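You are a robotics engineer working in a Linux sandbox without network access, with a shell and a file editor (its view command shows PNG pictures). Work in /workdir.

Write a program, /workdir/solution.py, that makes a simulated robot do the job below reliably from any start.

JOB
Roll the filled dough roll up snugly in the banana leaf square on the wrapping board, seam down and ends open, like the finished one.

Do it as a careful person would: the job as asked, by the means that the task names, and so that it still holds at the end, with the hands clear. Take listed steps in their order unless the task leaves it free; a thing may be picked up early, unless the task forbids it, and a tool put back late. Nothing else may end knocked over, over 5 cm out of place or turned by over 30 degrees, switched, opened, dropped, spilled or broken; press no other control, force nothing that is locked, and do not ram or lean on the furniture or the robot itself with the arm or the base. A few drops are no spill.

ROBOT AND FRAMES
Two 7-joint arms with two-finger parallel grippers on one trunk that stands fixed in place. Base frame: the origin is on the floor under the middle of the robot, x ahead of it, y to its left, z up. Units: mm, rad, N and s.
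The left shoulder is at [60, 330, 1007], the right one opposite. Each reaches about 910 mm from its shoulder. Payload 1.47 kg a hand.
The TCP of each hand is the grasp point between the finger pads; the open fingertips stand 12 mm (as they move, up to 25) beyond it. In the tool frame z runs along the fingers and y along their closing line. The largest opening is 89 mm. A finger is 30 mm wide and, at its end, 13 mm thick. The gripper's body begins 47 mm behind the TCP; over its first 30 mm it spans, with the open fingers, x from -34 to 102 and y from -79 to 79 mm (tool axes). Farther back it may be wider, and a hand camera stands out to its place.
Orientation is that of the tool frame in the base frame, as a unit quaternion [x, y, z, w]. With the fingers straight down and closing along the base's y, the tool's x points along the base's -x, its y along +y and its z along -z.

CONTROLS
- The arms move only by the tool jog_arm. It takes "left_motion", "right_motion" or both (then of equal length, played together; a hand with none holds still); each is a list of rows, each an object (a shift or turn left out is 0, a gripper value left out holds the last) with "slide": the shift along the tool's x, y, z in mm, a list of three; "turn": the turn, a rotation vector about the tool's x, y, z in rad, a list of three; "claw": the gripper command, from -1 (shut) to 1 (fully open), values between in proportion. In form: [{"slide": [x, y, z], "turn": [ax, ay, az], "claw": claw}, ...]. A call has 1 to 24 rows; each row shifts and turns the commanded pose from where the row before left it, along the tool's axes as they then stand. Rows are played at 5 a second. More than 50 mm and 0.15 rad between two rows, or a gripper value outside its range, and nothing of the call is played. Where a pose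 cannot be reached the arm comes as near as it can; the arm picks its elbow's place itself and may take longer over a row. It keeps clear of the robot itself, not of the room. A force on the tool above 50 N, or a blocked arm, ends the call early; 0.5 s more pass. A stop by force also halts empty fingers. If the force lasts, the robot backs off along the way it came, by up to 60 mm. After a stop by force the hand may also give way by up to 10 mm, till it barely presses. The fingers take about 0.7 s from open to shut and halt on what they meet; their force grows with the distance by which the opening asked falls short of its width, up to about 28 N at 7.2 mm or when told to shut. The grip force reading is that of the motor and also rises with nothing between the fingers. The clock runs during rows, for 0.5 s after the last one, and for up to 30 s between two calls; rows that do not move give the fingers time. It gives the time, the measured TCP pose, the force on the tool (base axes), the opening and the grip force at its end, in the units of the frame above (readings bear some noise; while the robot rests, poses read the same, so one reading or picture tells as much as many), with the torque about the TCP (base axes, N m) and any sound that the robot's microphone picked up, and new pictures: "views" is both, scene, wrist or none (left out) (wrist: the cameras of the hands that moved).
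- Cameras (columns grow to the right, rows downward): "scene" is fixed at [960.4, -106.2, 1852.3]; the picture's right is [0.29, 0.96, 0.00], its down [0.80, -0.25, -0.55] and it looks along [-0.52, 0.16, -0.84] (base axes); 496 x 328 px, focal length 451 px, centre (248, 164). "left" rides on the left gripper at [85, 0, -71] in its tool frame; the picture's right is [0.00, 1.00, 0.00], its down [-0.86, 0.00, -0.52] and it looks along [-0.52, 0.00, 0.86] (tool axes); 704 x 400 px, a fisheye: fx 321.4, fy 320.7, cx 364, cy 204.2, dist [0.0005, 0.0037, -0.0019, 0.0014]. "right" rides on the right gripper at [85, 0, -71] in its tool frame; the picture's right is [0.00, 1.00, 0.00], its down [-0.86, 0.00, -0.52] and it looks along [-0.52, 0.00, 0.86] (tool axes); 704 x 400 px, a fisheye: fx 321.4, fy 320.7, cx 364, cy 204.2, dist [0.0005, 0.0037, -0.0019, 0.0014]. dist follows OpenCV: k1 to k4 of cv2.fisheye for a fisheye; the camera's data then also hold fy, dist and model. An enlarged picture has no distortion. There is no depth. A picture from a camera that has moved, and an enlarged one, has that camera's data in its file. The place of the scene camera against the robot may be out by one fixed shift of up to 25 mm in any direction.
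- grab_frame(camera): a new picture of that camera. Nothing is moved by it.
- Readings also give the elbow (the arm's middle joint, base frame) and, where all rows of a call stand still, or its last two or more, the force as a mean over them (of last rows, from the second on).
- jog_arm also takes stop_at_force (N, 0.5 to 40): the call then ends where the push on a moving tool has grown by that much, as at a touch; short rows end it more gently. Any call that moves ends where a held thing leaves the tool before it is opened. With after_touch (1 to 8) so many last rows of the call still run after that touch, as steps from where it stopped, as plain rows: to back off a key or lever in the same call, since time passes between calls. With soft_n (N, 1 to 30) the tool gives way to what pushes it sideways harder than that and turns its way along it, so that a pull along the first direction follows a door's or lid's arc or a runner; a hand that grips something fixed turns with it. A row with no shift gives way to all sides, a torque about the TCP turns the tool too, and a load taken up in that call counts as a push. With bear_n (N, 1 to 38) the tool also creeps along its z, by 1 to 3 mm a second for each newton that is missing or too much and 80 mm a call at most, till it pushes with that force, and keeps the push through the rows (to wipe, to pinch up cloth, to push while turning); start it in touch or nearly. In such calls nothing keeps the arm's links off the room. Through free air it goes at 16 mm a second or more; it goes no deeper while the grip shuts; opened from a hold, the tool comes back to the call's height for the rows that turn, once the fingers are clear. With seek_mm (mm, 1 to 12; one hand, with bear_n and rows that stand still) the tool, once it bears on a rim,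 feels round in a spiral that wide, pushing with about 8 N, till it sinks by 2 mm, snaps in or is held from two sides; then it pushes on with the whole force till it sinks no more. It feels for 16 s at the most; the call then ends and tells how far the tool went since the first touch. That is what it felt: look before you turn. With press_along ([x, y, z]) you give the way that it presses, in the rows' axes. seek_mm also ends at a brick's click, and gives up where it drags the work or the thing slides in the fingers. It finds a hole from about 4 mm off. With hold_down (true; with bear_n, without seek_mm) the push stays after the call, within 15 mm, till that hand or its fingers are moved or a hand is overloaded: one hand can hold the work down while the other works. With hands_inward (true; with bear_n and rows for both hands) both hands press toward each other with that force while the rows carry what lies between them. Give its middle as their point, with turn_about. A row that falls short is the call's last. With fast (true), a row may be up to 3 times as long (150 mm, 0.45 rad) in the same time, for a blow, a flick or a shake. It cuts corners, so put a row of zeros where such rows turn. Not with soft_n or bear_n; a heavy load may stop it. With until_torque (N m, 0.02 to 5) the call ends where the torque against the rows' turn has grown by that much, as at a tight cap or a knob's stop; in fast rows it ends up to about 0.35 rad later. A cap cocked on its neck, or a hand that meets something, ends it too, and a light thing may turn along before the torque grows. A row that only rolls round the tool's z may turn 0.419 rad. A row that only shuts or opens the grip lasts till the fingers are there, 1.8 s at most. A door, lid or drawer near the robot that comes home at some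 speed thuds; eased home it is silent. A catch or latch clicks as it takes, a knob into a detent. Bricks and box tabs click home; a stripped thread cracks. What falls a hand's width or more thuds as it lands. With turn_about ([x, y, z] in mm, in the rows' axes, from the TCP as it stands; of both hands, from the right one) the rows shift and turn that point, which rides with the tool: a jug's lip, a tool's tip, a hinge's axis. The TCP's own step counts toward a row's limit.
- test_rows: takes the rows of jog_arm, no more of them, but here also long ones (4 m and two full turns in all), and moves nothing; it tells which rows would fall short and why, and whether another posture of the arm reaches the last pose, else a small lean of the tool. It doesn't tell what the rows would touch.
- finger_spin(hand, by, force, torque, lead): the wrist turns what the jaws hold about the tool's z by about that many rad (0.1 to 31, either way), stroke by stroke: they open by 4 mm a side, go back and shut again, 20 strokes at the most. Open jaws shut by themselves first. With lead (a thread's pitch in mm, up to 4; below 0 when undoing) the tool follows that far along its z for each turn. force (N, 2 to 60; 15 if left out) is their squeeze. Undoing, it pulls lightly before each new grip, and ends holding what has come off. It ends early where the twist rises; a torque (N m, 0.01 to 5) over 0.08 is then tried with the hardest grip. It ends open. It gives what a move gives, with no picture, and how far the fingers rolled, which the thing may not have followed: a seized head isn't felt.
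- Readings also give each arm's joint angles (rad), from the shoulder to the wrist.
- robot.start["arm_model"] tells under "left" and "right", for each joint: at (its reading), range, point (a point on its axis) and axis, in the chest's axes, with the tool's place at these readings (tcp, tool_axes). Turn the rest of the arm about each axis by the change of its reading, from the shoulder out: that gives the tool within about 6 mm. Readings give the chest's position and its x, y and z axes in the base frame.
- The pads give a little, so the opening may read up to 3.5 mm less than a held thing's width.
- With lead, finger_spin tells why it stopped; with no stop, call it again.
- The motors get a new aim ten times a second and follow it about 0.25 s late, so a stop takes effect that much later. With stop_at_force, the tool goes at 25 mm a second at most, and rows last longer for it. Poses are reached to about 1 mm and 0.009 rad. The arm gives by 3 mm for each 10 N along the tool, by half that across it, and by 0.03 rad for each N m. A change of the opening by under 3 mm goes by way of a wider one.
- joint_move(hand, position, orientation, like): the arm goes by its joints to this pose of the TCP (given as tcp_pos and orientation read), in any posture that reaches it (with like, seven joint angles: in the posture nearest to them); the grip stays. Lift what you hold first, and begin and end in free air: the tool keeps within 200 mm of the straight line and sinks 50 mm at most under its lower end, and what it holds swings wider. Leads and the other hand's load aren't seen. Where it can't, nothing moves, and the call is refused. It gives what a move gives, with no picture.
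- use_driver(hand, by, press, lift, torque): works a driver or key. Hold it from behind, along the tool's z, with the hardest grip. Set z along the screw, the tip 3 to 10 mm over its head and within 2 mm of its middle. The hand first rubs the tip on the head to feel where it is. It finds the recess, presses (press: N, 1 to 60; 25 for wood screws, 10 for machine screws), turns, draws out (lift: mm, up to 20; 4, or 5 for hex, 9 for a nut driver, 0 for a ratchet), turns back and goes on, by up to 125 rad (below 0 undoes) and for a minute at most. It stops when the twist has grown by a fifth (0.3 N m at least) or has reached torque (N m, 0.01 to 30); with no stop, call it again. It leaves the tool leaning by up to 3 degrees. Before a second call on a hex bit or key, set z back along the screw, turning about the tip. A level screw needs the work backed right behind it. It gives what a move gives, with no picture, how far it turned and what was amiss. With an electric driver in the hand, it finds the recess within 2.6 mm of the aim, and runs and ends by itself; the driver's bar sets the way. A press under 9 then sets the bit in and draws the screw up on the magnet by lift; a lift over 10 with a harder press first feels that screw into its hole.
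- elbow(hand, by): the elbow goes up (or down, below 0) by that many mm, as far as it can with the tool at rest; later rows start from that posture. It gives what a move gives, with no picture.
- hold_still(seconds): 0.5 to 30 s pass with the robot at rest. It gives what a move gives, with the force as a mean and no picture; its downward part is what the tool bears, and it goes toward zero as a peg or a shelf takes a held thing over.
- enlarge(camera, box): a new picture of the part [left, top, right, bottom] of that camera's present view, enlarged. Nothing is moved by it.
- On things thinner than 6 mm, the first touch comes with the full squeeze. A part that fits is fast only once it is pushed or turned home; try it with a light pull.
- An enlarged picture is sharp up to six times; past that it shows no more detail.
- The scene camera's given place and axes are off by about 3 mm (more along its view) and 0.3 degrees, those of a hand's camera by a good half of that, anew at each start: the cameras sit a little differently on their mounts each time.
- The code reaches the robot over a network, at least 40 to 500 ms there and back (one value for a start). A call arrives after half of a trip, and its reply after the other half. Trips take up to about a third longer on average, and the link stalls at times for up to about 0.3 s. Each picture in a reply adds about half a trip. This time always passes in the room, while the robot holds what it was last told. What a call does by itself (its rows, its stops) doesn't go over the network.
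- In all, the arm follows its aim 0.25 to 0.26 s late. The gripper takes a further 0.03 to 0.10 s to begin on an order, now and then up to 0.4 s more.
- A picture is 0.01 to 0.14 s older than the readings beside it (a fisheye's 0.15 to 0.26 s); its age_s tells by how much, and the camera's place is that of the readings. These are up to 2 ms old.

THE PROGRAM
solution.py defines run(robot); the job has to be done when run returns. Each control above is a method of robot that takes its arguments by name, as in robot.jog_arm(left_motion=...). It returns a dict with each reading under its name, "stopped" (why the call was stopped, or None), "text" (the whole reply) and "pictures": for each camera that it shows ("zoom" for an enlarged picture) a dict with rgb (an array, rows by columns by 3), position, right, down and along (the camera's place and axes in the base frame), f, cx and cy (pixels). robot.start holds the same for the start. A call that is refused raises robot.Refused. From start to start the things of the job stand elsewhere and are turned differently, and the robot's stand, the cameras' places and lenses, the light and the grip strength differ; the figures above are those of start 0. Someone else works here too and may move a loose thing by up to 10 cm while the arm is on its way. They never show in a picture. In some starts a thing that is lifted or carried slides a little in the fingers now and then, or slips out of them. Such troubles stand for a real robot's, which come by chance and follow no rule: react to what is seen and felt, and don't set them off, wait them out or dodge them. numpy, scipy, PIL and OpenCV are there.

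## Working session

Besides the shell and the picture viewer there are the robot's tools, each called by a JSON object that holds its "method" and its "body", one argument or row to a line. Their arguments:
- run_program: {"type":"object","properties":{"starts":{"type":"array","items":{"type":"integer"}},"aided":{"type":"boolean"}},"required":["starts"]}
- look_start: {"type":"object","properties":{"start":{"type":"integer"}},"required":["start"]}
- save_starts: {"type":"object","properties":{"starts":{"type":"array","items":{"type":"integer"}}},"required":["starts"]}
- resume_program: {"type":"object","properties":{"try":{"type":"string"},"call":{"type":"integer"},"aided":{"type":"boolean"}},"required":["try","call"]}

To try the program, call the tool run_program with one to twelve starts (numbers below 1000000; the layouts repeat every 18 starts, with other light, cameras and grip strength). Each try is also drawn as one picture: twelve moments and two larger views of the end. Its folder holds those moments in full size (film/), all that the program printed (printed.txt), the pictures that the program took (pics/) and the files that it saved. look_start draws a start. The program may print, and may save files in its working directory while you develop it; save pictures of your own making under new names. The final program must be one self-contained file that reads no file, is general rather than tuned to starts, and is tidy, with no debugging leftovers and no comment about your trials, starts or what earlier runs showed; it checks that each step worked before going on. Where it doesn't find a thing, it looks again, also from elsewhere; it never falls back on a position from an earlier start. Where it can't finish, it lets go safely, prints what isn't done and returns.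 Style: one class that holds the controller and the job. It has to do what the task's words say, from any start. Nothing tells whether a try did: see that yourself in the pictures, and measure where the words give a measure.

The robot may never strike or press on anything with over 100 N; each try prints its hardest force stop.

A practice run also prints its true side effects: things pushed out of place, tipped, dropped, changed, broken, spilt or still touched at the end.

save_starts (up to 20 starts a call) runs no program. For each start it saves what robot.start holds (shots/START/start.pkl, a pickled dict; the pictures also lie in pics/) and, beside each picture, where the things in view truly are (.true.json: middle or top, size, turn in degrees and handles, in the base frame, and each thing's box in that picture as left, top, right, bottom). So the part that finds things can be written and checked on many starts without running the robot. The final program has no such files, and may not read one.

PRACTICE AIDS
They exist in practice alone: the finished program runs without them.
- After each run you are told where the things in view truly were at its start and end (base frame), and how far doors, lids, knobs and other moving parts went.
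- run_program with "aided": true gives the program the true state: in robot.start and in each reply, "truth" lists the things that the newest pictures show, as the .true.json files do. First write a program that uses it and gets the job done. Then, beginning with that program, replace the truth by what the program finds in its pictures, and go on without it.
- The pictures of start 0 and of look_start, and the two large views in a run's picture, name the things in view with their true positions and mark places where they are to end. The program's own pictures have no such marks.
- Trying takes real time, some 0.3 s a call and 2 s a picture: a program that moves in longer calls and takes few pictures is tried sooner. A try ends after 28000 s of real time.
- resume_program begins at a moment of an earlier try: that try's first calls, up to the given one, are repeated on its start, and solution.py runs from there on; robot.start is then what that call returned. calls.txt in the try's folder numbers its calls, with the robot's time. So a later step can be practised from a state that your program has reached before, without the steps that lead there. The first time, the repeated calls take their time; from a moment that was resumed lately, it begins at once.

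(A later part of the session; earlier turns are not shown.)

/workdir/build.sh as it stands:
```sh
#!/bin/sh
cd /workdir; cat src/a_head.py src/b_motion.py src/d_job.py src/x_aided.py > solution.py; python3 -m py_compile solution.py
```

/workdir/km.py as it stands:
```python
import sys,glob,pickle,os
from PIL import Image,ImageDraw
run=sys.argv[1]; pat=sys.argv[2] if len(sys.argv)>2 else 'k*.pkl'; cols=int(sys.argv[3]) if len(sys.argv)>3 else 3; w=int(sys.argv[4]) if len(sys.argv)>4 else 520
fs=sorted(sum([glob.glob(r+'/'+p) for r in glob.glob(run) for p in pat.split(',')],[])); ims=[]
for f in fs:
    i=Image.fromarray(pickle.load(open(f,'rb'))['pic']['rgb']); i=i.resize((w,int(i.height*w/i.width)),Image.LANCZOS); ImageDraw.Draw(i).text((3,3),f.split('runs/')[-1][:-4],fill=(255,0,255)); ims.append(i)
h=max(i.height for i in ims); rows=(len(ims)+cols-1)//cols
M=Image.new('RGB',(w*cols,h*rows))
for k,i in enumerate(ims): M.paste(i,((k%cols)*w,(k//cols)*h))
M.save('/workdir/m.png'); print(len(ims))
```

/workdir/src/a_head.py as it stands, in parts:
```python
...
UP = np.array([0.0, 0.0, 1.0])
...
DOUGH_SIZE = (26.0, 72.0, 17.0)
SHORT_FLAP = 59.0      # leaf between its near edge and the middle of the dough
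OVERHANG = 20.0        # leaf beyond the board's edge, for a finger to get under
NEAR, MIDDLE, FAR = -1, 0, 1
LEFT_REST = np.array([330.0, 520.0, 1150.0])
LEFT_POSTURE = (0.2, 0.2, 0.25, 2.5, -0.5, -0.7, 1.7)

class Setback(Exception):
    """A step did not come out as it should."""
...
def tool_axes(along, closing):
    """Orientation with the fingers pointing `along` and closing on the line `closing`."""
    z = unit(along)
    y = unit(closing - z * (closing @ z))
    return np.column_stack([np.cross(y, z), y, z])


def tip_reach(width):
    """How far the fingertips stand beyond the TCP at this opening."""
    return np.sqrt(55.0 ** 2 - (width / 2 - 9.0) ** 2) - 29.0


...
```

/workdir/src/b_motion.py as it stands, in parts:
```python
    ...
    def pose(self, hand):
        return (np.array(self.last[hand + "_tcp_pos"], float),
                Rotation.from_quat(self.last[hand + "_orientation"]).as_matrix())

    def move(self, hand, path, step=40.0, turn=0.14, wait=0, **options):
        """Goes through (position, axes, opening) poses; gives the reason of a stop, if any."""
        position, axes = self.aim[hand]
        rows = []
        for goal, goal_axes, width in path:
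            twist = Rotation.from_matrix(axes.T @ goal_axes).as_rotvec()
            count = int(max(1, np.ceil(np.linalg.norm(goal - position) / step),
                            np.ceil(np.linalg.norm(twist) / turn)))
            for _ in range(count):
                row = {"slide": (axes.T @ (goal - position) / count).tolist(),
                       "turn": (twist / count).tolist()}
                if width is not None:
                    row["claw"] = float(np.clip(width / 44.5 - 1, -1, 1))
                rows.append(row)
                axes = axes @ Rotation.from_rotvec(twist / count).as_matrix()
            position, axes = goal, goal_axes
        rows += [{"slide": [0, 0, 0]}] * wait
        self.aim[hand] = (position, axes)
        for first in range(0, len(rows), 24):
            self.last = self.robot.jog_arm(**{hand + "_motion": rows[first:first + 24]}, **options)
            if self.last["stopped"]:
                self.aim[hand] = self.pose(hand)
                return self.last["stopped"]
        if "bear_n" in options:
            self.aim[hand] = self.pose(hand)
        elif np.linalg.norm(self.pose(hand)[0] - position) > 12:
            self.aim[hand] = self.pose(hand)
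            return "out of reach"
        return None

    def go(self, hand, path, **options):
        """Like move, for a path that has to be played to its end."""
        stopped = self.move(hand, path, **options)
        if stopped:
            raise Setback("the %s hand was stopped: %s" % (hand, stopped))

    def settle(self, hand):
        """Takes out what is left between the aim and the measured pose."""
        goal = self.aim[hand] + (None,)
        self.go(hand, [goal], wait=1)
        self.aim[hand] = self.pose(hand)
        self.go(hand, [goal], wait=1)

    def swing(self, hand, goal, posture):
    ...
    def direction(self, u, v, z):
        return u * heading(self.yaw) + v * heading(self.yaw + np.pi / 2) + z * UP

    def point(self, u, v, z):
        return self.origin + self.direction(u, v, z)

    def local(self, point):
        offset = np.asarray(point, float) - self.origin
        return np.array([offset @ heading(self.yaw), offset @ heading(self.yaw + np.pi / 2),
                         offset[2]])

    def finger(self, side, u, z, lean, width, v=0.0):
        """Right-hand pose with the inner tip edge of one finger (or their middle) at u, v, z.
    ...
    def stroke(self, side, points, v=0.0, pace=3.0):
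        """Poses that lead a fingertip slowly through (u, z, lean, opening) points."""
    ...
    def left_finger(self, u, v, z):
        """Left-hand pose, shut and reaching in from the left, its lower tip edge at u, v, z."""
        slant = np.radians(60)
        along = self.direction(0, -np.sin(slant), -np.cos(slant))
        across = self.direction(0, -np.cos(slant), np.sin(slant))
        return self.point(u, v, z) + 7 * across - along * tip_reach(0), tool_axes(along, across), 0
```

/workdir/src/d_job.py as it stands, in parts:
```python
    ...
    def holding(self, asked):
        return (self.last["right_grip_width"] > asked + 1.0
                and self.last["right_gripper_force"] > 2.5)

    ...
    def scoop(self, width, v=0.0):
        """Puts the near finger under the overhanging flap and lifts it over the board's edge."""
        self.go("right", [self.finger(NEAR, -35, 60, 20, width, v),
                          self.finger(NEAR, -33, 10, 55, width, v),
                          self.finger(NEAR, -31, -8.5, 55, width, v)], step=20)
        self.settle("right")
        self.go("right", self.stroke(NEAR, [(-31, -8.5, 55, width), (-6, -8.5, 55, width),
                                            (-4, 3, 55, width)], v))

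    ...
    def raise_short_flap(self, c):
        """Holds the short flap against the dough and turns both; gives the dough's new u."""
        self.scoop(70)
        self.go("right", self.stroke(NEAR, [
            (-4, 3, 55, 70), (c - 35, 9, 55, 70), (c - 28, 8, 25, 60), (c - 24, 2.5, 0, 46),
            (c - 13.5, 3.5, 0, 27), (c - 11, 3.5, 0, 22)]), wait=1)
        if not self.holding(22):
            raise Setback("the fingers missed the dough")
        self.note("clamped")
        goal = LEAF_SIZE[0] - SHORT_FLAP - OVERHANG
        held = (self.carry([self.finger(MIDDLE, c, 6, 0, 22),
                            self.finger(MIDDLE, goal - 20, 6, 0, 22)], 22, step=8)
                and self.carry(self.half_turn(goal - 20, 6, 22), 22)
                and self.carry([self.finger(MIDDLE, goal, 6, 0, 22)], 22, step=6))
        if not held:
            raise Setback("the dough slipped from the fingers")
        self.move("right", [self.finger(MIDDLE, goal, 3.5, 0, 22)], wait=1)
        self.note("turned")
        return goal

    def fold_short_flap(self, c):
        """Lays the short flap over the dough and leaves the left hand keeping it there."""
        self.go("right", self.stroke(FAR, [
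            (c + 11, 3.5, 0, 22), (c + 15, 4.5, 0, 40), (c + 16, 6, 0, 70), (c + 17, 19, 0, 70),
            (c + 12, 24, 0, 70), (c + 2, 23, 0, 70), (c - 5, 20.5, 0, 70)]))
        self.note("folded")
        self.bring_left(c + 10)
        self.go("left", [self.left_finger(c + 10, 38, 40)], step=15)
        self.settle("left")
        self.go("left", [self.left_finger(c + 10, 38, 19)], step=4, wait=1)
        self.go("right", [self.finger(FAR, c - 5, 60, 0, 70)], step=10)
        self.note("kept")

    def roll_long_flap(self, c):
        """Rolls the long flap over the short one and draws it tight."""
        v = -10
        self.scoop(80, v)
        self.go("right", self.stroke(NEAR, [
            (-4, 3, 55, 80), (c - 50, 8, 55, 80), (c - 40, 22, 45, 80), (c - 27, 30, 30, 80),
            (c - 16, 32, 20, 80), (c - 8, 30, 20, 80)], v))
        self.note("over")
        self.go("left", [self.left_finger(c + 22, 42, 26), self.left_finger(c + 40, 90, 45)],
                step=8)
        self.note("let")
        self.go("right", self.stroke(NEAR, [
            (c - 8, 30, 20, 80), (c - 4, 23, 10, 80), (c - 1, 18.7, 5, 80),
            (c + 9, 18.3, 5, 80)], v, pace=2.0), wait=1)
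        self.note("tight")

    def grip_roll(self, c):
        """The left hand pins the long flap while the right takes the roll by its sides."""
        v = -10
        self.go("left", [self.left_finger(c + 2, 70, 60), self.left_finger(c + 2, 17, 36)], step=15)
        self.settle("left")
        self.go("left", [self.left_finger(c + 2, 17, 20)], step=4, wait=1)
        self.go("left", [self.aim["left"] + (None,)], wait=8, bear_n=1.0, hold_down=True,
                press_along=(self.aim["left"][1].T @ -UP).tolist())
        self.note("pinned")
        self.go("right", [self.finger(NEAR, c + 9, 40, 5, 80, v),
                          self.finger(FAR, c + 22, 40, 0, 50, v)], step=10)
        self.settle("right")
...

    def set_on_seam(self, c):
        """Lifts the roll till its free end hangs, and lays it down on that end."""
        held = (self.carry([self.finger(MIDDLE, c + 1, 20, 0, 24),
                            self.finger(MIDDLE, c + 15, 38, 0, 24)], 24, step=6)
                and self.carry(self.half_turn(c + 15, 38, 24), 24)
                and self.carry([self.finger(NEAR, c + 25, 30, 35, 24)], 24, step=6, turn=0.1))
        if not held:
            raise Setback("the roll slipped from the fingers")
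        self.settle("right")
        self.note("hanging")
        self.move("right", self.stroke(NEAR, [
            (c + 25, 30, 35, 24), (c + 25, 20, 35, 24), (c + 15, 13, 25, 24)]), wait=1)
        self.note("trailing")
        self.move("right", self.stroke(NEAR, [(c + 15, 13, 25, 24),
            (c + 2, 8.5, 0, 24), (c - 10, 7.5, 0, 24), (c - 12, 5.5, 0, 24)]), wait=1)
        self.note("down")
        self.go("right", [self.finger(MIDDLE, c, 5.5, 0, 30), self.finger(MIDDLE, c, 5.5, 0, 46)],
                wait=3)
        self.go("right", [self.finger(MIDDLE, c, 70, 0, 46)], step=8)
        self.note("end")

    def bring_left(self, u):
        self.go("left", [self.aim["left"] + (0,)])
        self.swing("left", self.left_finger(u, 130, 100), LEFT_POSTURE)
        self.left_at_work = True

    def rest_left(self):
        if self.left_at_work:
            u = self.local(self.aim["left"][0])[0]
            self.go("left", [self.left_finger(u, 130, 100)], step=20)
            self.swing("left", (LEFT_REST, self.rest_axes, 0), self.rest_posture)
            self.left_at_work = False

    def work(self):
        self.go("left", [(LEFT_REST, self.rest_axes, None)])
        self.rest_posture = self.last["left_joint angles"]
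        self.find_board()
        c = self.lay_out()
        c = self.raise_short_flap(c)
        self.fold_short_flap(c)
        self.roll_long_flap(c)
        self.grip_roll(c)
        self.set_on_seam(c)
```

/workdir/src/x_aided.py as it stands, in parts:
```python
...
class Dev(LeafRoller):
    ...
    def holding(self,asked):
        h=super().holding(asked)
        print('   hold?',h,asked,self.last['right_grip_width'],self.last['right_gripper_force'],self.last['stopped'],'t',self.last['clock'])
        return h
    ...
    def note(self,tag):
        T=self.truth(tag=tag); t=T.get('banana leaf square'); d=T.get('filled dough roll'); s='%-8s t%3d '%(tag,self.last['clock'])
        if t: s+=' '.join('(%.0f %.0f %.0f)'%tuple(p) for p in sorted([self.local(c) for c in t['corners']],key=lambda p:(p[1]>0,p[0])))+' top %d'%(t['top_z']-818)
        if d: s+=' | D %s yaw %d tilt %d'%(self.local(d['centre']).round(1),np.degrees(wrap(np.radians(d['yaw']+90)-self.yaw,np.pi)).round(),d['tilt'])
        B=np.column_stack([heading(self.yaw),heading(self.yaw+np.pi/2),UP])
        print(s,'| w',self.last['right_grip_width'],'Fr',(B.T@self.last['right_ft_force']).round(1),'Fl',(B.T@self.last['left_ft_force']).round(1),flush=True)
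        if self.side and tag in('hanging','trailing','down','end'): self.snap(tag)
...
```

```bash
cd /workdir; python3 - <<'E'
p='src/b_motion.py'; s=open(p).read()
old=s[s.index('    def move(self'):s.index('        self.aim[hand] = (position, axes)\n        for first')]
new='''    def rows(self, hand, path, step, turn):
        """The rows that lead from the present aim through (position, axes, opening) poses."""
        position, axes = self.aim[hand]
        rows = []
        for goal, goal_axes, width in path:
            twist = Rotation.from_matrix(axes.T @ goal_axes).as_rotvec()
            count = int(max(1, np.ceil(np.linalg.norm(goal - position) / step),
                            np.ceil(np.linalg.norm(twist) / turn)))
            for _ in range(count):
                row = {"slide": (axes.T @ (goal - position) / count).tolist(),
                       "turn": (twist / count).tolist()}
                if width is not None:
                    row["claw"] = float(np.clip(width / 44.5 - 1, -1, 1))
                rows.append(row)
                axes = axes @ Rotation.from_rotvec(twist / count).as_matrix()
            position, axes = goal, goal_axes
        return rows

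    def can_reach(self, hand, path):
        reply = self.robot.test_rows(**{hand + "_motion": self.rows(hand, path, 1000.0, 3.0)})
        return "would fall short" not in reply["text"]

    def move(self, hand, path, step=40.0, turn=0.14, wait=0, **options):
        """Goes through the poses; gives the reason of a stop, if there was one."""
        rows = self.rows(hand, path, step, turn) + [{"slide": [0, 0, 0]}] * wait
        position, axes, _ = path[-1]
'''
s=s.replace(old,new); open(p,'w').write(s)
p='src/a_head.py'; s=open(p).read()
s=s.replace('SHORT_FLAP = 59.0','SHORT_FLAP = 58.0')
s=s.replace('LEFT_POSTURE =','WRIST_OVER = (1.0, -0.3, 0.0, 2.9, 1.6, -0.9, 0.9)\nLEFT_POSTURE =')
s=s.replace('NEAR, MIDDLE','ASIDE = -14.0          # the right hand works this far off the middle, to leave the left room\nNEAR, MIDDLE')
open(p,'w').write(s)
p='src/d_job.py'; s=open(p).read()
old=s[s.index('    def fold_short_flap'):s.index('    def set_on_seam')]
new='''    def fold_short_flap(self, c):
        """Lays the short flap over the dough and leaves the left hand keeping it there."""
        self.go("right", self.stroke(FAR, [(c + 11, 3.5, 0, 22), (c + 15, 4.5, 0, 40),
                                           (c + 16, 6, 0, 70), (c + 18, 17, 0, 70)])
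                + [self.finger(FAR, c + 18, 18, 0, 70, ASIDE / 2)]
                + self.stroke(FAR, [(c + 18, 19, 0, 70), (c + 12, 24, 0, 70), (c + 2, 23, 0, 70),
                                    (c - 6, 20.5, 0, 70)], ASIDE))
        self.note("folded")
        c -= 2.5
        self.bring_left(c + 9)
        self.go("left", [self.left_finger(c + 9, 14, 42)], step=15)
        self.settle("left")
        self.go("left", [self.left_finger(c + 9, 14, 19.5)], step=4, wait=1)
        self.go("right", [self.finger(FAR, c - 4, 60, 0, 70, ASIDE)], step=10)
        self.note("kept")
        return c

    def roll_long_flap(self, c):
        """Rolls the long flap over the short one and draws it tight."""
        self.go("right", [self.finger(NEAR, -35, 90, 10, 80, ASIDE)])
        self.usual_posture = None
        if not self.can_reach("right", [self.finger(NEAR, -33, 10, 55, 80, ASIDE),
                                        self.finger(NEAR, -31, -8.5, 55, 80, ASIDE)]):
            self.usual_posture = self.last["right_joint angles"]
            self.swing("right", self.finger(NEAR, -35, 90, 40, 80, ASIDE), WRIST_OVER)
            print(self.last["right_joint angles"])
        self.scoop(80, ASIDE)
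        self.go("right", self.stroke(NEAR, [
            (-4, 3, 55, 80), (c - 48, 8, 55, 80), (c - 38, 21, 45, 80), (c - 25, 29, 30, 80),
            (c - 15, 31, 20, 80), (c - 8, 29, 20, 80)], ASIDE))
        self.note("over")
        self.go("left", [self.left_finger(c + 18, 26, 22), self.left_finger(c + 40, 90, 45)],
                step=8)
        self.note("let")
        self.go("right", self.stroke(NEAR, [
            (c - 8, 29, 20, 80), (c - 4, 23, 10, 80), (c - 1, 18.7, 5, 80),
            (c + 9, 18.3, 5, 80)], ASIDE, pace=2.0), wait=1)
        print(self.last["right_joint angles"])
        self.note("tight")

    def grip_roll(self, c):
        """The left hand pins the long flap while the right takes the roll by its sides."""
        v = ASIDE
        self.go("left", [self.left_finger(c + 2, 70, 60), self.left_finger(c + 2, 14, 36)], step=15)
        self.settle("left")
        self.go("left", [self.left_finger(c + 2, 14, 20)], step=4, wait=1)
        self.go("left", [self.aim["left"] + (None,)], wait=8, bear_n=1.0, hold_down=True,
                press_along=(self.aim["left"][1].T @ -UP).tolist())
        self.note("pinned")
        self.go("right", [self.finger(NEAR, c + 9, 40, 5, 80, v)], step=10)
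        if self.usual_posture:
            self.go("right", [self.finger(NEAR, 0, 100, 10, 80, v - 30)])
            self.swing("right", self.finger(NEAR, -35, 100, 10, 80, v - 30), self.usual_posture)
            self.go("right", [self.finger(FAR, c + 22, 80, 0, 50, v)])
        self.go("right", [self.finger(FAR, c + 22, 40, 0, 50, v)], step=10)
        self.settle("right")
        self.note("lifted")
        self.go("right", self.stroke(FAR, [
            (c + 22, 40, 0, 50), (c + 22, 17, 0, 50), (c + 19, 10, 0, 50), (c + 16, 5.5, 0, 46),
            (c + 15, 5.5, 0, 31), (c + 13, 5.5, 0, 24)], v), wait=1)
        if not self.holding(24):
            raise Setback("the fingers missed the roll")
        self.go("left", [self.left_finger(c + 2, 20, 28), self.left_finger(c + 2, 90, 50)], step=8)
        self.rest_left()
        self.note("gripped")
        self.origin = self.point(0, v, 0)

'''
s=s.replace(old,new)
s=s.replace('        self.fold_short_flap(c)\n','        c = self.fold_short_flap(c)\n')
s=s.replace('''[self.finger(NEAR, -35, 60, 20, width, v),
                          self.finger(NEAR, -33, 10''','''[self.finger(NEAR, -35, 60, 40, width, v),
                          self.finger(NEAR, -33, 10''')
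open(p,'w').write(s)
p='src/x_aided.py'; s=open(p).read()
s=s.replace("        print('   hold?'","        if not h or self.last['stopped']: print('   hold?'")
open(p,'w').write(s)
E
./build.sh
```

```text
(no output)
```

{"method": "run_program", "body": {
  "starts": [0,10],
  "aided": true
}}

```text
start 0: the program ran to its end; ended at 193 s after 109 calls; force stops 0; side effects: none; picture: runs/037_start0/film.png
truly, at the start (base frame, mm): banana leaf square middle [597.0, 21.0, 818.0]; filled dough roll middle [439.0, 258.0, 813.0], turned -118.0 degrees; blue saucer middle [428.0, 241.0, 808.0], turned 124.0 degrees; starch tub lid middle [658.0, 233.0, 897.0], turned 135.0 degrees; starch tub middle [658.0, 233.0, 850.0], turned 135.0 degrees; steel mixing bowl middle [580.0, 438.0, 845.0], turned 135.0 degrees; wrapping board middle [599.0, 23.0, 809.0], turned -45.0 degrees; bean tub lid middle [753.0, 350.0, 897.0], turned 135.0 degrees
truly, at the end (base frame, mm): banana leaf square middle [607.0, -17.0, 830.0]; filled dough roll middle [605.0, -18.0, 827.0], turned -44.0 degrees; wrapping board middle [599.0, 24.0, 809.0], turned -45.0 degrees; blue saucer middle [428.0, 241.0, 808.0], turned 124.0 degrees; starch tub lid middle [658.0, 233.0, 897.0], turned 135.0 degrees; starch tub middle [658.0, 233.0, 850.0], turned 135.0 degrees; finished leaf roll middle [746.0, -166.0, 815.0], turned -53.0 degrees; white saucer middle [746.0, -166.0, 808.0], turned 135.0 degrees; steel mixing bowl middle [580.0, 438.0, 845.0], turned 135.0 degrees; bean tub lid middle [753.0, 350.0, 897.0], turned 135.0 degrees; bean tub middle [753.0, 350.0, 850.0], turned 135.0 degrees
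survey leaf [17.  -0.4  0. ] 0.4 dough [74.5 -2.1  9. ] 2
survey leaf [-21.2  -1.4   0. ] 0.7 dough [37.  -2.8  9. ] 2
clamped  t 68 (20 -55 34) (118 -57 0) (18 59 46) (118 59 0) top 47 | D [37.  -1.4  9. ] yaw 2 tilt 6 | w 26.4 Fr [0.8 0.2 0. ] Fl [-0.6  0.5 -0.3]
turned   t 80 (-13 -49 13) (82 -62 20) (1 64 19) (92 52 13) top 50 | D [71.7  0.7 11. ] yaw 2 tilt 7 | w 26.1 Fr [-0.1 -0.1  1.9] Fl [ 0.5 -0.1 -0.1]
folded   t 86 (-26 -42 1) (75 -61 10) (-4 72 0) (86 54 7) top 28 | D [65.3  1.4  9. ] yaw -2 tilt 5 | w 69.8 Fr [ 0.8 -0.3  0.2] Fl [ 0.8 -0.4 -0.2]
kept     t103 (-26 -42 2) (75 -61 10) (-5 71 0) (87 54 6) top 25 | D [66.   2.1  9. ] yaw -1 tilt 4 | w 69.8 Fr [ 0.1  0.6 -0.6] Fl [-0.  -0.4 -0.3]
over     t120 (51 -62 20) (78 -61 9) (47 65 18) (87 54 7) top 56 | D [67.4  2.1  9. ] yaw -1 tilt 3 | w 79.5 Fr [ 1.1 -1.1  0.1] Fl [ 0.1 -0.9  0.1]
let      t124 (50 -62 22) (101 -40 35) (46 65 17) (76 73 34) top 35 | D [67.4  2.1  9. ] yaw -1 tilt 3 | w 79.5 Fr [-0.2  0.9 -0.4] Fl [-0.2 -0.2  0.3]
[0.801, 0.768, -0.363, 1.316, 0.314, 1.025, 1.178]
tight    t128 (50 -62 18) (102 -44 9) (47 64 12) (87 70 17) top 20 | D [67.4  2.1  9. ] yaw -2 tilt 3 | w 79.5 Fr [ 0.1 -0.2 -0.1] Fl [0.6 0.5 0.4]
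pinned   t137 (51 -61 20) (103 -43 12) (45 63 7) (86 70 9) top 22 | D [67.4  2.1  9. ] yaw -1 tilt 1 | w 79.5 Fr [-0.2 -0.2 -0.4] Fl [-0.3 -0.8  1. ]
lifted   t143 (50 -62 20) (105 -42 22) (45 63 7) (86 70 9) top 25 | D [67.4  2.1  9. ] yaw 0 tilt 2 | w 49.5 Fr [0.1 0.2 1. ] Fl [0.1 0.1 0.6]
gripped  t161 (60 -62 22) (82 -59 6) (44 61 8) (86 71 7) top 29 | D [70.3  2.1  9. ] yaw 2 tilt 4 | w 26.8 Fr [-0.6  0.6 -0.6] Fl [-0.3 -0.  -1. ]
hanging  t177 (97 -87 35) (136 -68 55) (79 42 48) (106 42 47) top 59 | D [102.1 -15.7  41. ] yaw 3 tilt 24 | w 26.3 Fr [ 0.2 -0.6 -0.1] Fl [0.2 0.4 0.1]
trailing t181 (88 -86 19) (130 -67 32) (72 44 34) (99 43 29) top 41 | D [ 93.6 -15.7  24. ] yaw 3 tilt 16 | w 26.3 Fr [ 0.8  0.4 -0.6] Fl [0.6 0.1 0.4]
down     t186 (64 -86 9) (106 -67 3) (55 43 18) (77 42 14) top 32 | D [ 70.3 -16.4  12. ] yaw 1 tilt 5 | w 26.3 Fr [ 0.4 -0.1 -0.3] Fl [-0.3  1.1 -0.1]
end      t191 (62 -85 10) (103 -72 10) (40 25 0) (82 42 9) top 27 | D [ 70.3 -16.4   9. ] yaw 1 tilt 3 | w 45.7 Fr [0.7 0.1 0. ] Fl [ 0.6  0.3 -0.2]

start 10: the program ran to its end; ended at 176 s after 112 calls; force stops 0; side effects: starch tub was pushed out of place; picture: runs/037_start10/film.png
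truly, at the start (base frame, mm): banana leaf square middle [435.0, -150.0, 818.0]; filled dough roll middle [384.0, 150.0, 813.0], turned 57.0 degrees; wrapping board middle [438.0, -150.0, 809.0], turned -106.0 degrees; blue saucer middle [406.0, 137.0, 808.0], turned 89.0 degrees; finished leaf roll middle [410.0, -395.0, 815.0], turned -98.0 degrees; starch tub lid middle [630.0, -50.0, 897.0], turned 90.0 degrees; white saucer middle [410.0, -395.0, 808.0], turned 90.0 degrees; starch tub middle [630.0, -50.0, 850.0], turned 90.0 degrees
truly, at the end (base frame, mm): banana leaf square middle [407.0, -168.0, 831.0]; filled dough roll middle [408.0, -168.0, 827.0], turned 76.0 degrees; wrapping board middle [438.0, -150.0, 809.0], turned -106.0 degrees; blue saucer middle [406.0, 137.0, 808.0], turned 89.0 degrees; starch tub lid middle [693.0, -70.0, 897.0], turned 91.0 degrees; starch tub middle [693.0, -70.0, 850.0], turned 91.0 degrees; finished leaf roll middle [410.0, -395.0, 815.0], turned -98.0 degrees; white saucer middle [410.0, -395.0, 808.0], turned 90.0 degrees
survey leaf [17. -0.  0.] -0.3 dough [76.3 -0.2  9. ] 1
survey leaf [-19.2  -1.    0. ] -0.1 dough [40.2 -1.2  9. ] 1
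clamped  t 60 (23 -58 47) (133 -59 0) (23 56 47) (133 56 0) top 47 | D [39.2 -0.3  9. ] yaw 1 tilt 1 | w 25.7 Fr [-0.4 -0.5  0.1] Fl [-0.4 -0.9  0.7]
turned   t 71 (-25 -59 -3) (84 -61 48) (-23 56 -2) (87 53 48) top 48 | D [69.6 -0.9 10. ] yaw 2 tilt 3 | w 24.9 Fr [ 0.3 -0.5  0.2] Fl [ 0.3 -1.2  0.7]
folded   t 76 (-25 -59 -3) (81 -61 11) (-23 56 -2) (82 54 5) top 29 | D [67.7 -1.5  9. ] yaw 2 tilt 7 | w 70.2 Fr [-0.4  0.9  0.1] Fl [ 0.5 -0.5  0. ]
kept     t 90 (-25 -59 -3) (80 -61 6) (-23 56 -2) (84 54 8) top 31 | D [67.7 -1.5  9. ] yaw 2 tilt 6 | w 70.2 Fr [0.3 0.5 0.8] Fl [-0.2 -0.6 -0.1]
[0.99, -0.066, 0.253, 2.442, 2.253, -0.949, 0.557]
over     t108 (51 -60 13) (91 -55 67) (46 55 13) (83 54 2) top 72 | D [68.6 -1.2  9. ] yaw 2 tilt 6 | w 80.2 Fr [-0.  -0.2  0.8] Fl [-0.1  0.5  0.1]
let      t111 (50 -61 13) (108 -54 31) (45 55 11) (98 60 29) top 33 | D [67.7 -1.5  9. ] yaw 2 tilt 6 | w 80.2 Fr [ 0.3 -0.2 -0.2] Fl [ 0.9  0.1 -0.9]
[0.201, 0.429, 0.297, 1.813, 2.899, -0.869, -0.665]
tight    t114 (51 -60 13) (114 -54 0) (47 55 13) (104 61 3) top 20 | D [68.6 -1.2  9. ] yaw 2 tilt 6 | w 80.2 Fr [-0.  -0.9  0.7] Fl [-0.2  1.1  0.2]
pinned   t123 (52 -61 15) (114 -55 2) (46 54 9) (105 60 4) top 22 | D [67.7 -1.5  9. ] yaw 3 tilt 6 | w 80.2 Fr [0.3 0.5 0. ] Fl [ 0.5 -0.5  1.1]
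lifted   t134 (52 -61 17) (113 -56 3) (47 54 8) (105 59 0) top 25 | D [67.7 -1.5  9. ] yaw 4 tilt 3 | w 50.5 Fr [-0.5 -0.2  0.3] Fl [-0.5  1.2  0.4]
gripped  t150 (60 -62 20) (104 -56 0) (47 52 10) (105 57 0) top 31 | D [71.1 -2.6  9. ] yaw 0 tilt 5 | w 26.3 Fr [ 0.6 -0.4  0.5] Fl [ 0.7 -1.1  0.5]
hanging  t163 (96 -75 15) (131 -58 58) (79 42 46) (104 50 48) top 62 | D [102.4 -10.8  40. ] yaw 3 tilt 24 | w 26.0 Fr [ 0.2  0.5 -0.4] Fl [-0.2 -0.8  0.3]
trailing t167 (85 -75 13) (125 -60 36) (62 31 0) (95 48 31) top 41 | D [ 92.6 -12.6  24. ] yaw 2 tilt 17 | w 26.3 Fr [0.5 0.2 0.4] Fl [0.4 0.2 0. ]
down     t170 (57 -74 4) (105 -57 8) (27 24 6) (76 50 16) top 32 | D [ 70.2 -10.7  11. ] yaw 0 tilt 5 | w 26.3 Fr [0.7 0.4 1.3] Fl [ 0.7 -0.1  0.5]
end      t175 (60 -73 9) (105 -58 15) (27 23 11) (78 51 12) top 27 | D [ 71.1 -10.4   9. ] yaw 2 tilt 11 | w 46.2 Fr [ 0.3 -0.7 -0.8] Fl [ 0.5 -0.6 -0.9]
```

```bash
cd /workdir; python3 km.py 'runs/037_start*' 'k*turned*,k*kept*,k*over*,k*let*,k*tight*,k*lifted*,k*gripped*,k*end*' 4 400; cp m.png m1.png; python3 - <<'E'
import glob
from PIL import Image,ImageDraw
fs=sorted(glob.glob('/workdir/runs/037*/s[0-9]*.png')); w=320
ims=[Image.open(f).convert('RGB') for f in fs]; ims=[i.resize((w,int(i.height*w/i.width))) for i in ims]
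M=Image.new('RGB',(w*5,ims[0].height*2))
for k,i in enumerate(ims): M.paste(i,((k%5)*w,(k//5)*ims[0].height))
A=Image.open('/workdir/m1.png'); N=Image.new('RGB',(1600,A.height+M.height)); N.paste(A,(0,0)); N.paste(M,(0,A.height)); N.save('/workdir/m.png')
E
```

```text
16
```

View /workdir/m.png

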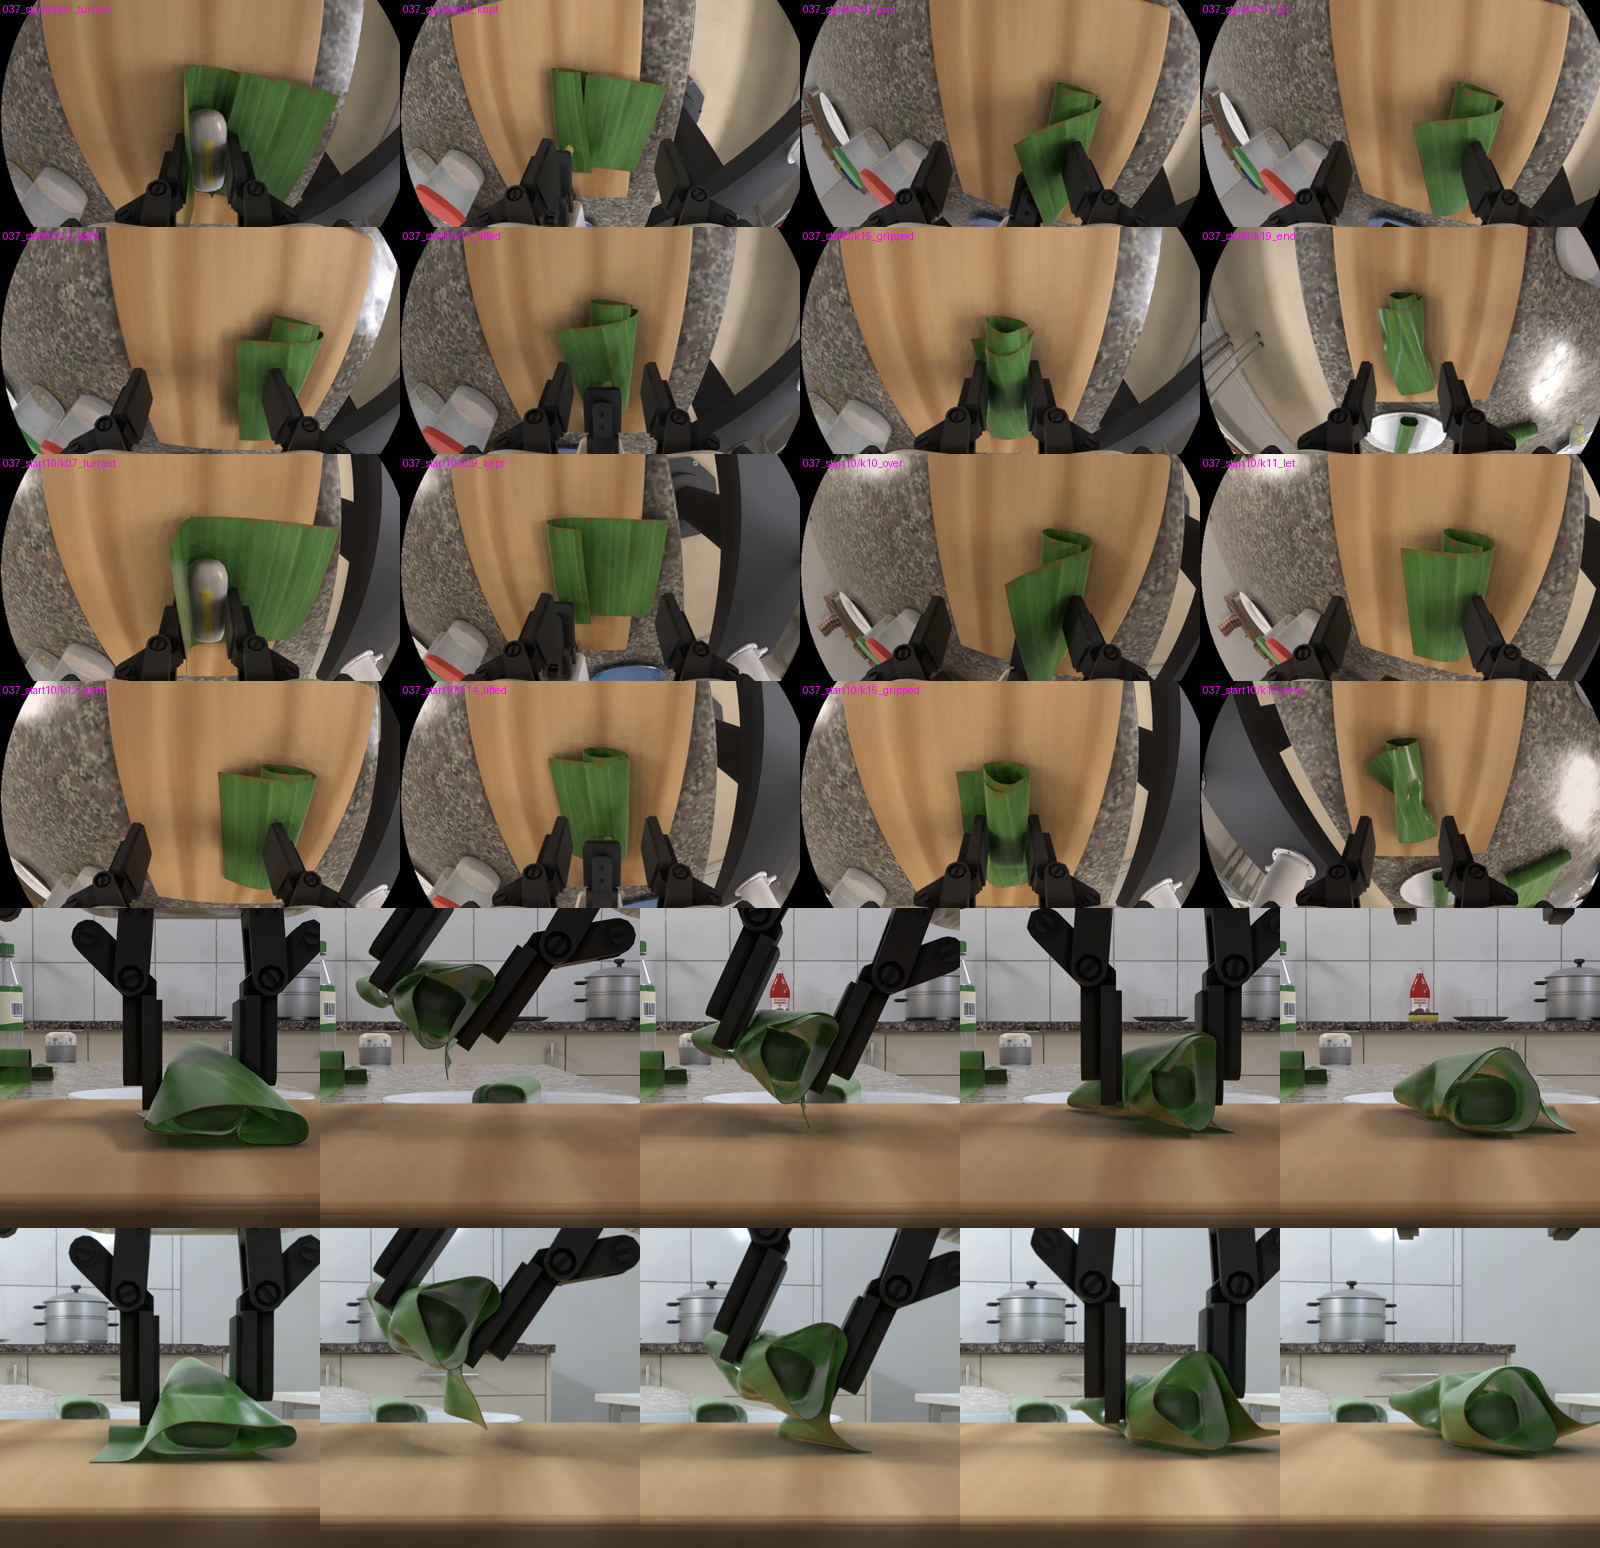

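```bash
cd /workdir; python3 - <<'E'
p='src/b_motion.py'; s=open(p).read()
s=s.replace('along * tip_reach(0), tool_axes(along, across), 0','along * tip_reach(0), tool_axes(along, -across), 0')
open(p,'w').write(s)
p='src/a_head.py'; s=open(p).read()
s=s.replace('-0.5, -0.7, 1.7)','-0.5, -0.7, -1.4)').replace('ASIDE = -14.0 ','ASIDE = -8.0  ')
open(p,'w').write(s)
p='src/d_job.py'; s=open(p).read()
s=s.replace('''(c - 24, 2.5, 0, 46),
            (c - 13.5, 3.5, 0, 27), (c - 11, 3.5, 0, 22)]''','''(c - 24, 5, 0, 46),
            (c - 13.5, 4.5, 0, 27), (c - 11, 4.5, 0, 22)]''')
s=s.replace('c, 6, 0, 22','c, 7, 0, 22').replace('goal - 20, 6,','goal - 20, 7,').replace('goal, 6, 0, 22','goal, 7, 0, 22').replace('goal, 3.5, 0, 22','goal, 4.5, 0, 22')
s=s.replace('(c + 11, 3.5, 0, 22), (c + 15, 4.5, 0, 40)','(c + 11, 4.5, 0, 22), (c + 15, 5, 0, 40)')
s=s.replace('c + 9, 14,','c + 9, 18,').replace('c + 2, 14,','c + 2, 18,').replace('c + 18, 26, 22','c + 18, 30, 22').replace('c + 2, 20, 28','c + 2, 24, 28')
s=s.replace('''            (c - 8, 29, 20, 80), (c - 4, 23, 10, 80), (c - 1, 18.7, 5, 80),
            (c + 9, 18.3, 5, 80)], ASIDE, pace=2.0), wait=1)
        print(self.last["right_joint angles"])
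''','''            (c - 8, 29, 20, 80), (c - 6, 23, 10, 80), (c - 5, 20, 5, 80)], ASIDE, pace=2.0), wait=1)
        down = (self.aim["right"][1].T @ -UP).tolist()
        self.go("right", [self.aim["right"] + (None,)], wait=6, bear_n=1.5, press_along=down)
        self.note("touch")
        for _ in range(3):
            position, axes = self.aim["right"]
            self.go("right", [(position + self.direction(5, 0, 0), axes, None)], step=1.5, wait=1,
                    bear_n=1.5, press_along=down)
            self.note("drag")
''')
s=s.replace('            print(self.last["right_joint angles"])\n','')
s=s.replace('wait=8, bear_n=1.0, hold_down','wait=8, bear_n=2.0, hold_down')
open(p,'w').write(s)
p='src/x_aided.py'; s=open(p).read()
s=s.replace("print(s,'| w',","print(s,'| tip',(self.local(self.pose('right')[0]+self.pose('right')[1][:,2]*tip_reach(self.last['right_grip_width'])+(self.pose('right')[1][:,1]*(1 if self.turned else -1))*self.last['right_grip_width']/2)).round(1),'w',")
open(p,'w').write(s)
E
./build.sh
```

```text
(no output)
```

{"method": "run_program", "body": {
  "starts": [3,10],
  "aided": true
}}

```text
start 3: the program ran to its end; ended at 168 s after 110 calls; force stops 0; side effects: leaf square is still touched; picture: runs/038_start3/film.png
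truly, at the start (base frame, mm): banana leaf square middle [662.0, -61.0, 818.0]; filled dough roll middle [514.0, 119.0, 813.0], turned 112.0 degrees; blue saucer middle [489.0, 130.0, 808.0], turned 115.0 degrees; wrapping board middle [664.0, -59.0, 809.0], turned -44.0 degrees; starch tub lid middle [728.0, 163.0, 897.0], turned 135.0 degrees
truly, at the end (base frame, mm): banana leaf square middle [668.0, -69.0, 829.0]; filled dough roll middle [663.0, -68.0, 826.0], turned -36.0 degrees; wrapping board middle [664.0, -59.0, 809.0], turned -44.0 degrees; finished leaf roll middle [817.0, -237.0, 815.0], turned -53.0 degrees; white saucer middle [817.0, -237.0, 808.0], turned 135.0 degrees; blue saucer middle [489.0, 130.0, 808.0], turned 115.0 degrees; starch tub middle [728.0, 163.0, 850.0], turned 135.0 degrees; starch tub lid middle [728.0, 163.0, 897.0], turned 135.0 degrees; bean tub middle [824.0, 279.0, 850.0], turned 135.0 degrees; bean tub lid middle [824.0, 279.0, 897.0], turned 135.0 degrees; steel mixing bowl middle [651.0, 368.0, 845.0], turned 135.0 degrees
.6   0. ] -1.1 dough [38.4 -3.3  9. ] 0
clamped  t 86 (23 -53 27) (136 -49 0) (17 61 43) (131 66 0) top 46 | D [39.1  0.7  9. ] yaw 0 tilt 8 | tip [25.8 -0.8  5.4] w 25.2 Fr [ 0.8 -0.4 -0.1] Fl [ 0.1 -0.1 -0.2]
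turned   t 98 (-28 -57 -3) (87 -67 44) (-18 58 -1) (92 49 15) top 47 | D [72.3 -2.  10. ] yaw 0 tilt 9 | tip [60.5 -0.8  6.3] w 24.6 Fr [ 1.1 -0.  -0.2] Fl [-1.1 -0.3  0.3]
folded   t104 (-29 -57 -5) (82 -66 10) (-20 58 -2) (86 49 8) top 30 | D [70.9 -2.   9. ] yaw 0 tilt 2 | tip [-3.6 -9.5 22.6] w 70.0 Fr [-0.2 -0.1 -0.3] Fl [ 0.4 -0.1  0.5]
kept     t117 (-29 -57 -4) (82 -66 11) (-21 58 -2) (87 49 6) top 32 | D [70.9 -2.   9. ] yaw 0 tilt 1 | tip [-3.7 -7.7 62.7] w 70.0 Fr [ 1.4 -0.4  0.9] Fl [-1.4  0.   0.1]
over     t134 (63 -64 12) (87 -65 10) (36 50 77) (85 49 6) top 85 | D [72.3 -2.   9. ] yaw 4 tilt 1 | tip [62.1 -5.2 31.1] w 80.0 Fr [-1.  -0.5  0.4] Fl [0.3 0.6 0.4]
let      t137 (42 -64 12) (118 -65 26) (43 50 9) (114 50 31) top 33 | D [72.3 -2.   9. ] yaw 4 tilt 1 | tip [62.2 -5.1 31.1] w 80.0 Fr [0.  0.1 0.3] Fl [0.4 0.3 0.1]
touch    t142 (38 -64 4) (118 -65 25) (40 50 4) (114 50 30) top 30 | D [72.3 -2.   9. ] yaw 4 tilt 1 | tip [65.2 -5.1 15.3] w 80.0 Fr [0.6 0.5 0.4] Fl [0.2 0.2 0.1]
drag     t144 (44 -64 0) (126 -66 23) (48 51 8) (125 49 29) top 29 | D [77.9 -2.1  9. ] yaw 3 tilt 11 | tip [70.4 -5.1 13.5] w 80.0 Fr [-1.2 -0.3  1.2] Fl [ 0.5  0.2 -0.6]
drag     t145 (50 -64 0) (131 -66 23) (53 50 8) (129 49 29) top 29 | D [82.9 -2.9  9. ] yaw 3 tilt 11 | tip [75.3 -5.7 13.5] w 80.0 Fr [-0.7 -0.1  2.2] Fl [ 0.1 -0.5  1. ]
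drag     t147 (54 -64 0) (135 -65 23) (57 51 8) (133 49 29) top 29 | D [87.8 -2.3  9. ] yaw 3 tilt 10 | tip [79.6 -5.2 13.7] w 80.0 Fr [-0.2 -0.5  0.8] Fl [-0.4 -0.3  0.3]
tight    t147 (54 -64 0) (135 -65 23) (57 51 8) (133 49 29) top 29 | D [87.8 -2.3  9. ] yaw 3 tilt 10 | tip [79.6 -5.2 13.7] w 80.0 Fr [-0.2 -0.5  0.8] Fl [-0.4 -0.3  0.3]
pinned   t157 (54 -64 1) (136 -66 23) (56 51 8) (134 49 29) top 29 | D [87.8 -2.3  9. ] yaw 3 tilt 10 | tip [79.6 -5.2 13.8] w 80.0 Fr [-0.5 -0.8  1.5] Fl [0.  0.8 1.3]
lifted   t162 (65 -68 6) (146 -59 22) (52 46 7) (129 54 28) top 28 | D [90.  -1.6 10. ] yaw 11 tilt 10 | tip [41.3 -7.9 40.6] w 50.1 Fr [-0.1 -0.4  0.3] Fl [0.5 0.3 2.2]
   hold? False 24 25.4 2.2 None t 167.6
SETBACK the fingers missed the roll
fail     t167 (57 -65 1) (138 -61 24) (52 49 6) (126 53 30) top 30 | D [87.8 -2.3  8. ] yaw 8 tilt 6 | tip [61.8 -9.1 15.7] w 25.4 Fr [ 3.2 -0.8  9.4] Fl [-0.5  1.4  0.8]

start 10: the program ran to its end; ended at 180 s after 120 calls; force stops 0; side effects: none; picture: runs/038_start10/film.png
truly, at the start (base frame, mm): banana leaf square middle [435.0, -150.0, 818.0]; filled dough roll middle [384.0, 150.0, 813.0], turned 57.0 degrees; wrapping board middle [438.0, -150.0, 809.0], turned -106.0 degrees; blue saucer middle [406.0, 137.0, 808.0], turned 89.0 degrees; finished leaf roll middle [410.0, -395.0, 815.0], turned -98.0 degrees; starch tub lid middle [630.0, -50.0, 897.0], turned 90.0 degrees; white saucer middle [410.0, -395.0, 808.0], turned 90.0 degrees; starch tub middle [630.0, -50.0, 850.0], turned 90.0 degrees
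truly, at the end (base frame, mm): banana leaf square middle [411.0, -155.0, 829.0]; filled dough roll middle [412.0, -156.0, 827.0], turned 73.0 degrees; wrapping board middle [439.0, -151.0, 809.0], turned -106.0 degrees; blue saucer middle [406.0, 137.0, 808.0], turned 89.0 degrees; starch tub lid middle [630.0, -50.0, 897.0], turned 90.0 degrees; starch tub middle [630.0, -50.0, 850.0], turned 90.0 degrees; finished leaf roll middle [410.0, -395.0, 815.0], turned -98.0 degrees; white saucer middle [410.0, -395.0, 808.0], turned 90.0 degrees
4 54 9) top 30 | D [68.6 -2.2  9. ] yaw 1 tilt 4 | tip [-4.2 -8.2 59.7] w 70.0 Fr [-0.3 -0.8  0.6] Fl [0.3 0.9 0.5]
over     t109 (50 -61 15) (89 -59 63) (47 54 13) (84 54 3) top 72 | D [68.6 -2.2  9. ] yaw 1 tilt 4 | tip [60.5 -8.2 29.2] w 80.2 Fr [-0.4 -0.7 -0.6] Fl [0.5 0.  0. ]
let      t112 (47 -61 14) (100 -59 31) (44 54 10) (95 57 30) top 32 | D [68.6 -2.2  9. ] yaw 1 tilt 4 | tip [60.4 -8.1 29.4] w 80.2 Fr [-0.4  0.4 -0.2] Fl [-0.2 -0.3  0.7]
touch    t116 (44 -61 8) (103 -58 16) (41 54 3) (96 57 15) top 19 | D [68.6 -2.2  9. ] yaw 1 tilt 4 | tip [64.1 -6.9 16.8] w 80.2 Fr [-0.5  0.6 -0.3] Fl [ 0.4 -0.3  0.2]
drag     t118 (47 -60 6) (107 -58 20) (45 55 2) (101 57 19) top 21 | D [73.7 -1.8  8. ] yaw 1 tilt 6 | tip [69.1 -6.7 15.2] w 80.2 Fr [-0.3  1.   2.5] Fl [-0.1 -1.1 -1.2]
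drag     t119 (52 -61 6) (112 -57 19) (49 54 2) (106 57 20) top 20 | D [78.1 -2.6  9. ] yaw 0 tilt 6 | tip [73.6 -7.  15.3] w 80.1 Fr [0.2 0.2 1.9] Fl [0.1 0.7 0.7]
drag     t121 (56 -61 7) (116 -57 21) (55 54 2) (110 57 20) top 21 | D [83.2 -2.2  8. ] yaw 0 tilt 6 | tip [78.1 -6.7 15.4] w 80.3 Fr [-0.8 -0.8  2.4] Fl [-0.2  0.7  0.1]
tight    t121 (56 -61 7) (116 -57 20) (55 54 2) (110 57 20) top 21 | D [83.2 -2.2  8. ] yaw 0 tilt 6 | tip [78.1 -6.7 15.4] w 80.3 Fr [-0.8 -0.8  2.4] Fl [-0.2  0.7  0.1]
pinned   t129 (56 -61 9) (116 -57 26) (56 54 6) (111 57 13) top 26 | D [83.2 -2.2  8. ] yaw 0 tilt 6 | tip [78.  -6.5 15.3] w 80.3 Fr [-0.1  0.7  2.1] Fl [-1.2 -0.4  2.5]
lifted   t140 (65 -62 23) (124 -53 25) (52 50 6) (107 60 8) top 32 | D [83.2 -2.2  9. ] yaw 4 tilt 8 | tip [42.  -7.2 40.5] w 49.8 Fr [-0.2  0.1 -0.1] Fl [ 1.1 -0.2  2.9]
gripped  t153 (54 -63 2) (111 -53 0) (48 49 23) (103 57 0) top 23 | D [69.9 -2.9  9. ] yaw -1 tilt 11 | tip [57.4 -7.   6.3] w 26.3 Fr [0.5 0.2 0.9] Fl [ 0.6 -0.4 -0.1]
hanging  t167 (91 -70 19) (123 -54 53) (82 50 37) (108 57 36) top 70 | D [103.   -5.1  40. ] yaw 0 tilt 40 | tip [93.7 -0.  30. ] w 25.7 Fr [0.9 1.2 0.3] Fl [0.7 0.1 0.1]
trailing t171 (84 -70 9) (118 -54 37) (73 49 24) (98 56 19) top 49 | D [93.8 -5.7 23. ] yaw 0 tilt 33 | tip [82.9 -0.9 14.7] w 25.7 Fr [ 0.3  0.1 -0.5] Fl [ 0.5 -0.2  0.3]
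down     t174 (58 -67 8) (100 -52 15) (50 52 9) (77 58 3) top 27 | D [70.7 -5.  10. ] yaw 0 tilt 14 | tip [57.2 -0.1  7.3] w 26.2 Fr [ 0.5 -1.2  2.5] Fl [ 0.6 -0.2 -0.3]
end      t179 (57 -67 12) (103 -51 21) (51 53 12) (79 58 11) top 25 | D [71.7 -4.7  9. ] yaw -1 tilt 0 | tip [47.1 -0.  71.3] w 45.6 Fr [-0.2  0.2 -0.2] Fl [-0.3 -0.1 -0.5]
```

```bash
cd /workdir; python3 km.py 'runs/038_start*' 'k*clamped*,k*kept*,k*over*,k*let*,k*touch*,k*lifted*' 4 400
```

```text
12
```

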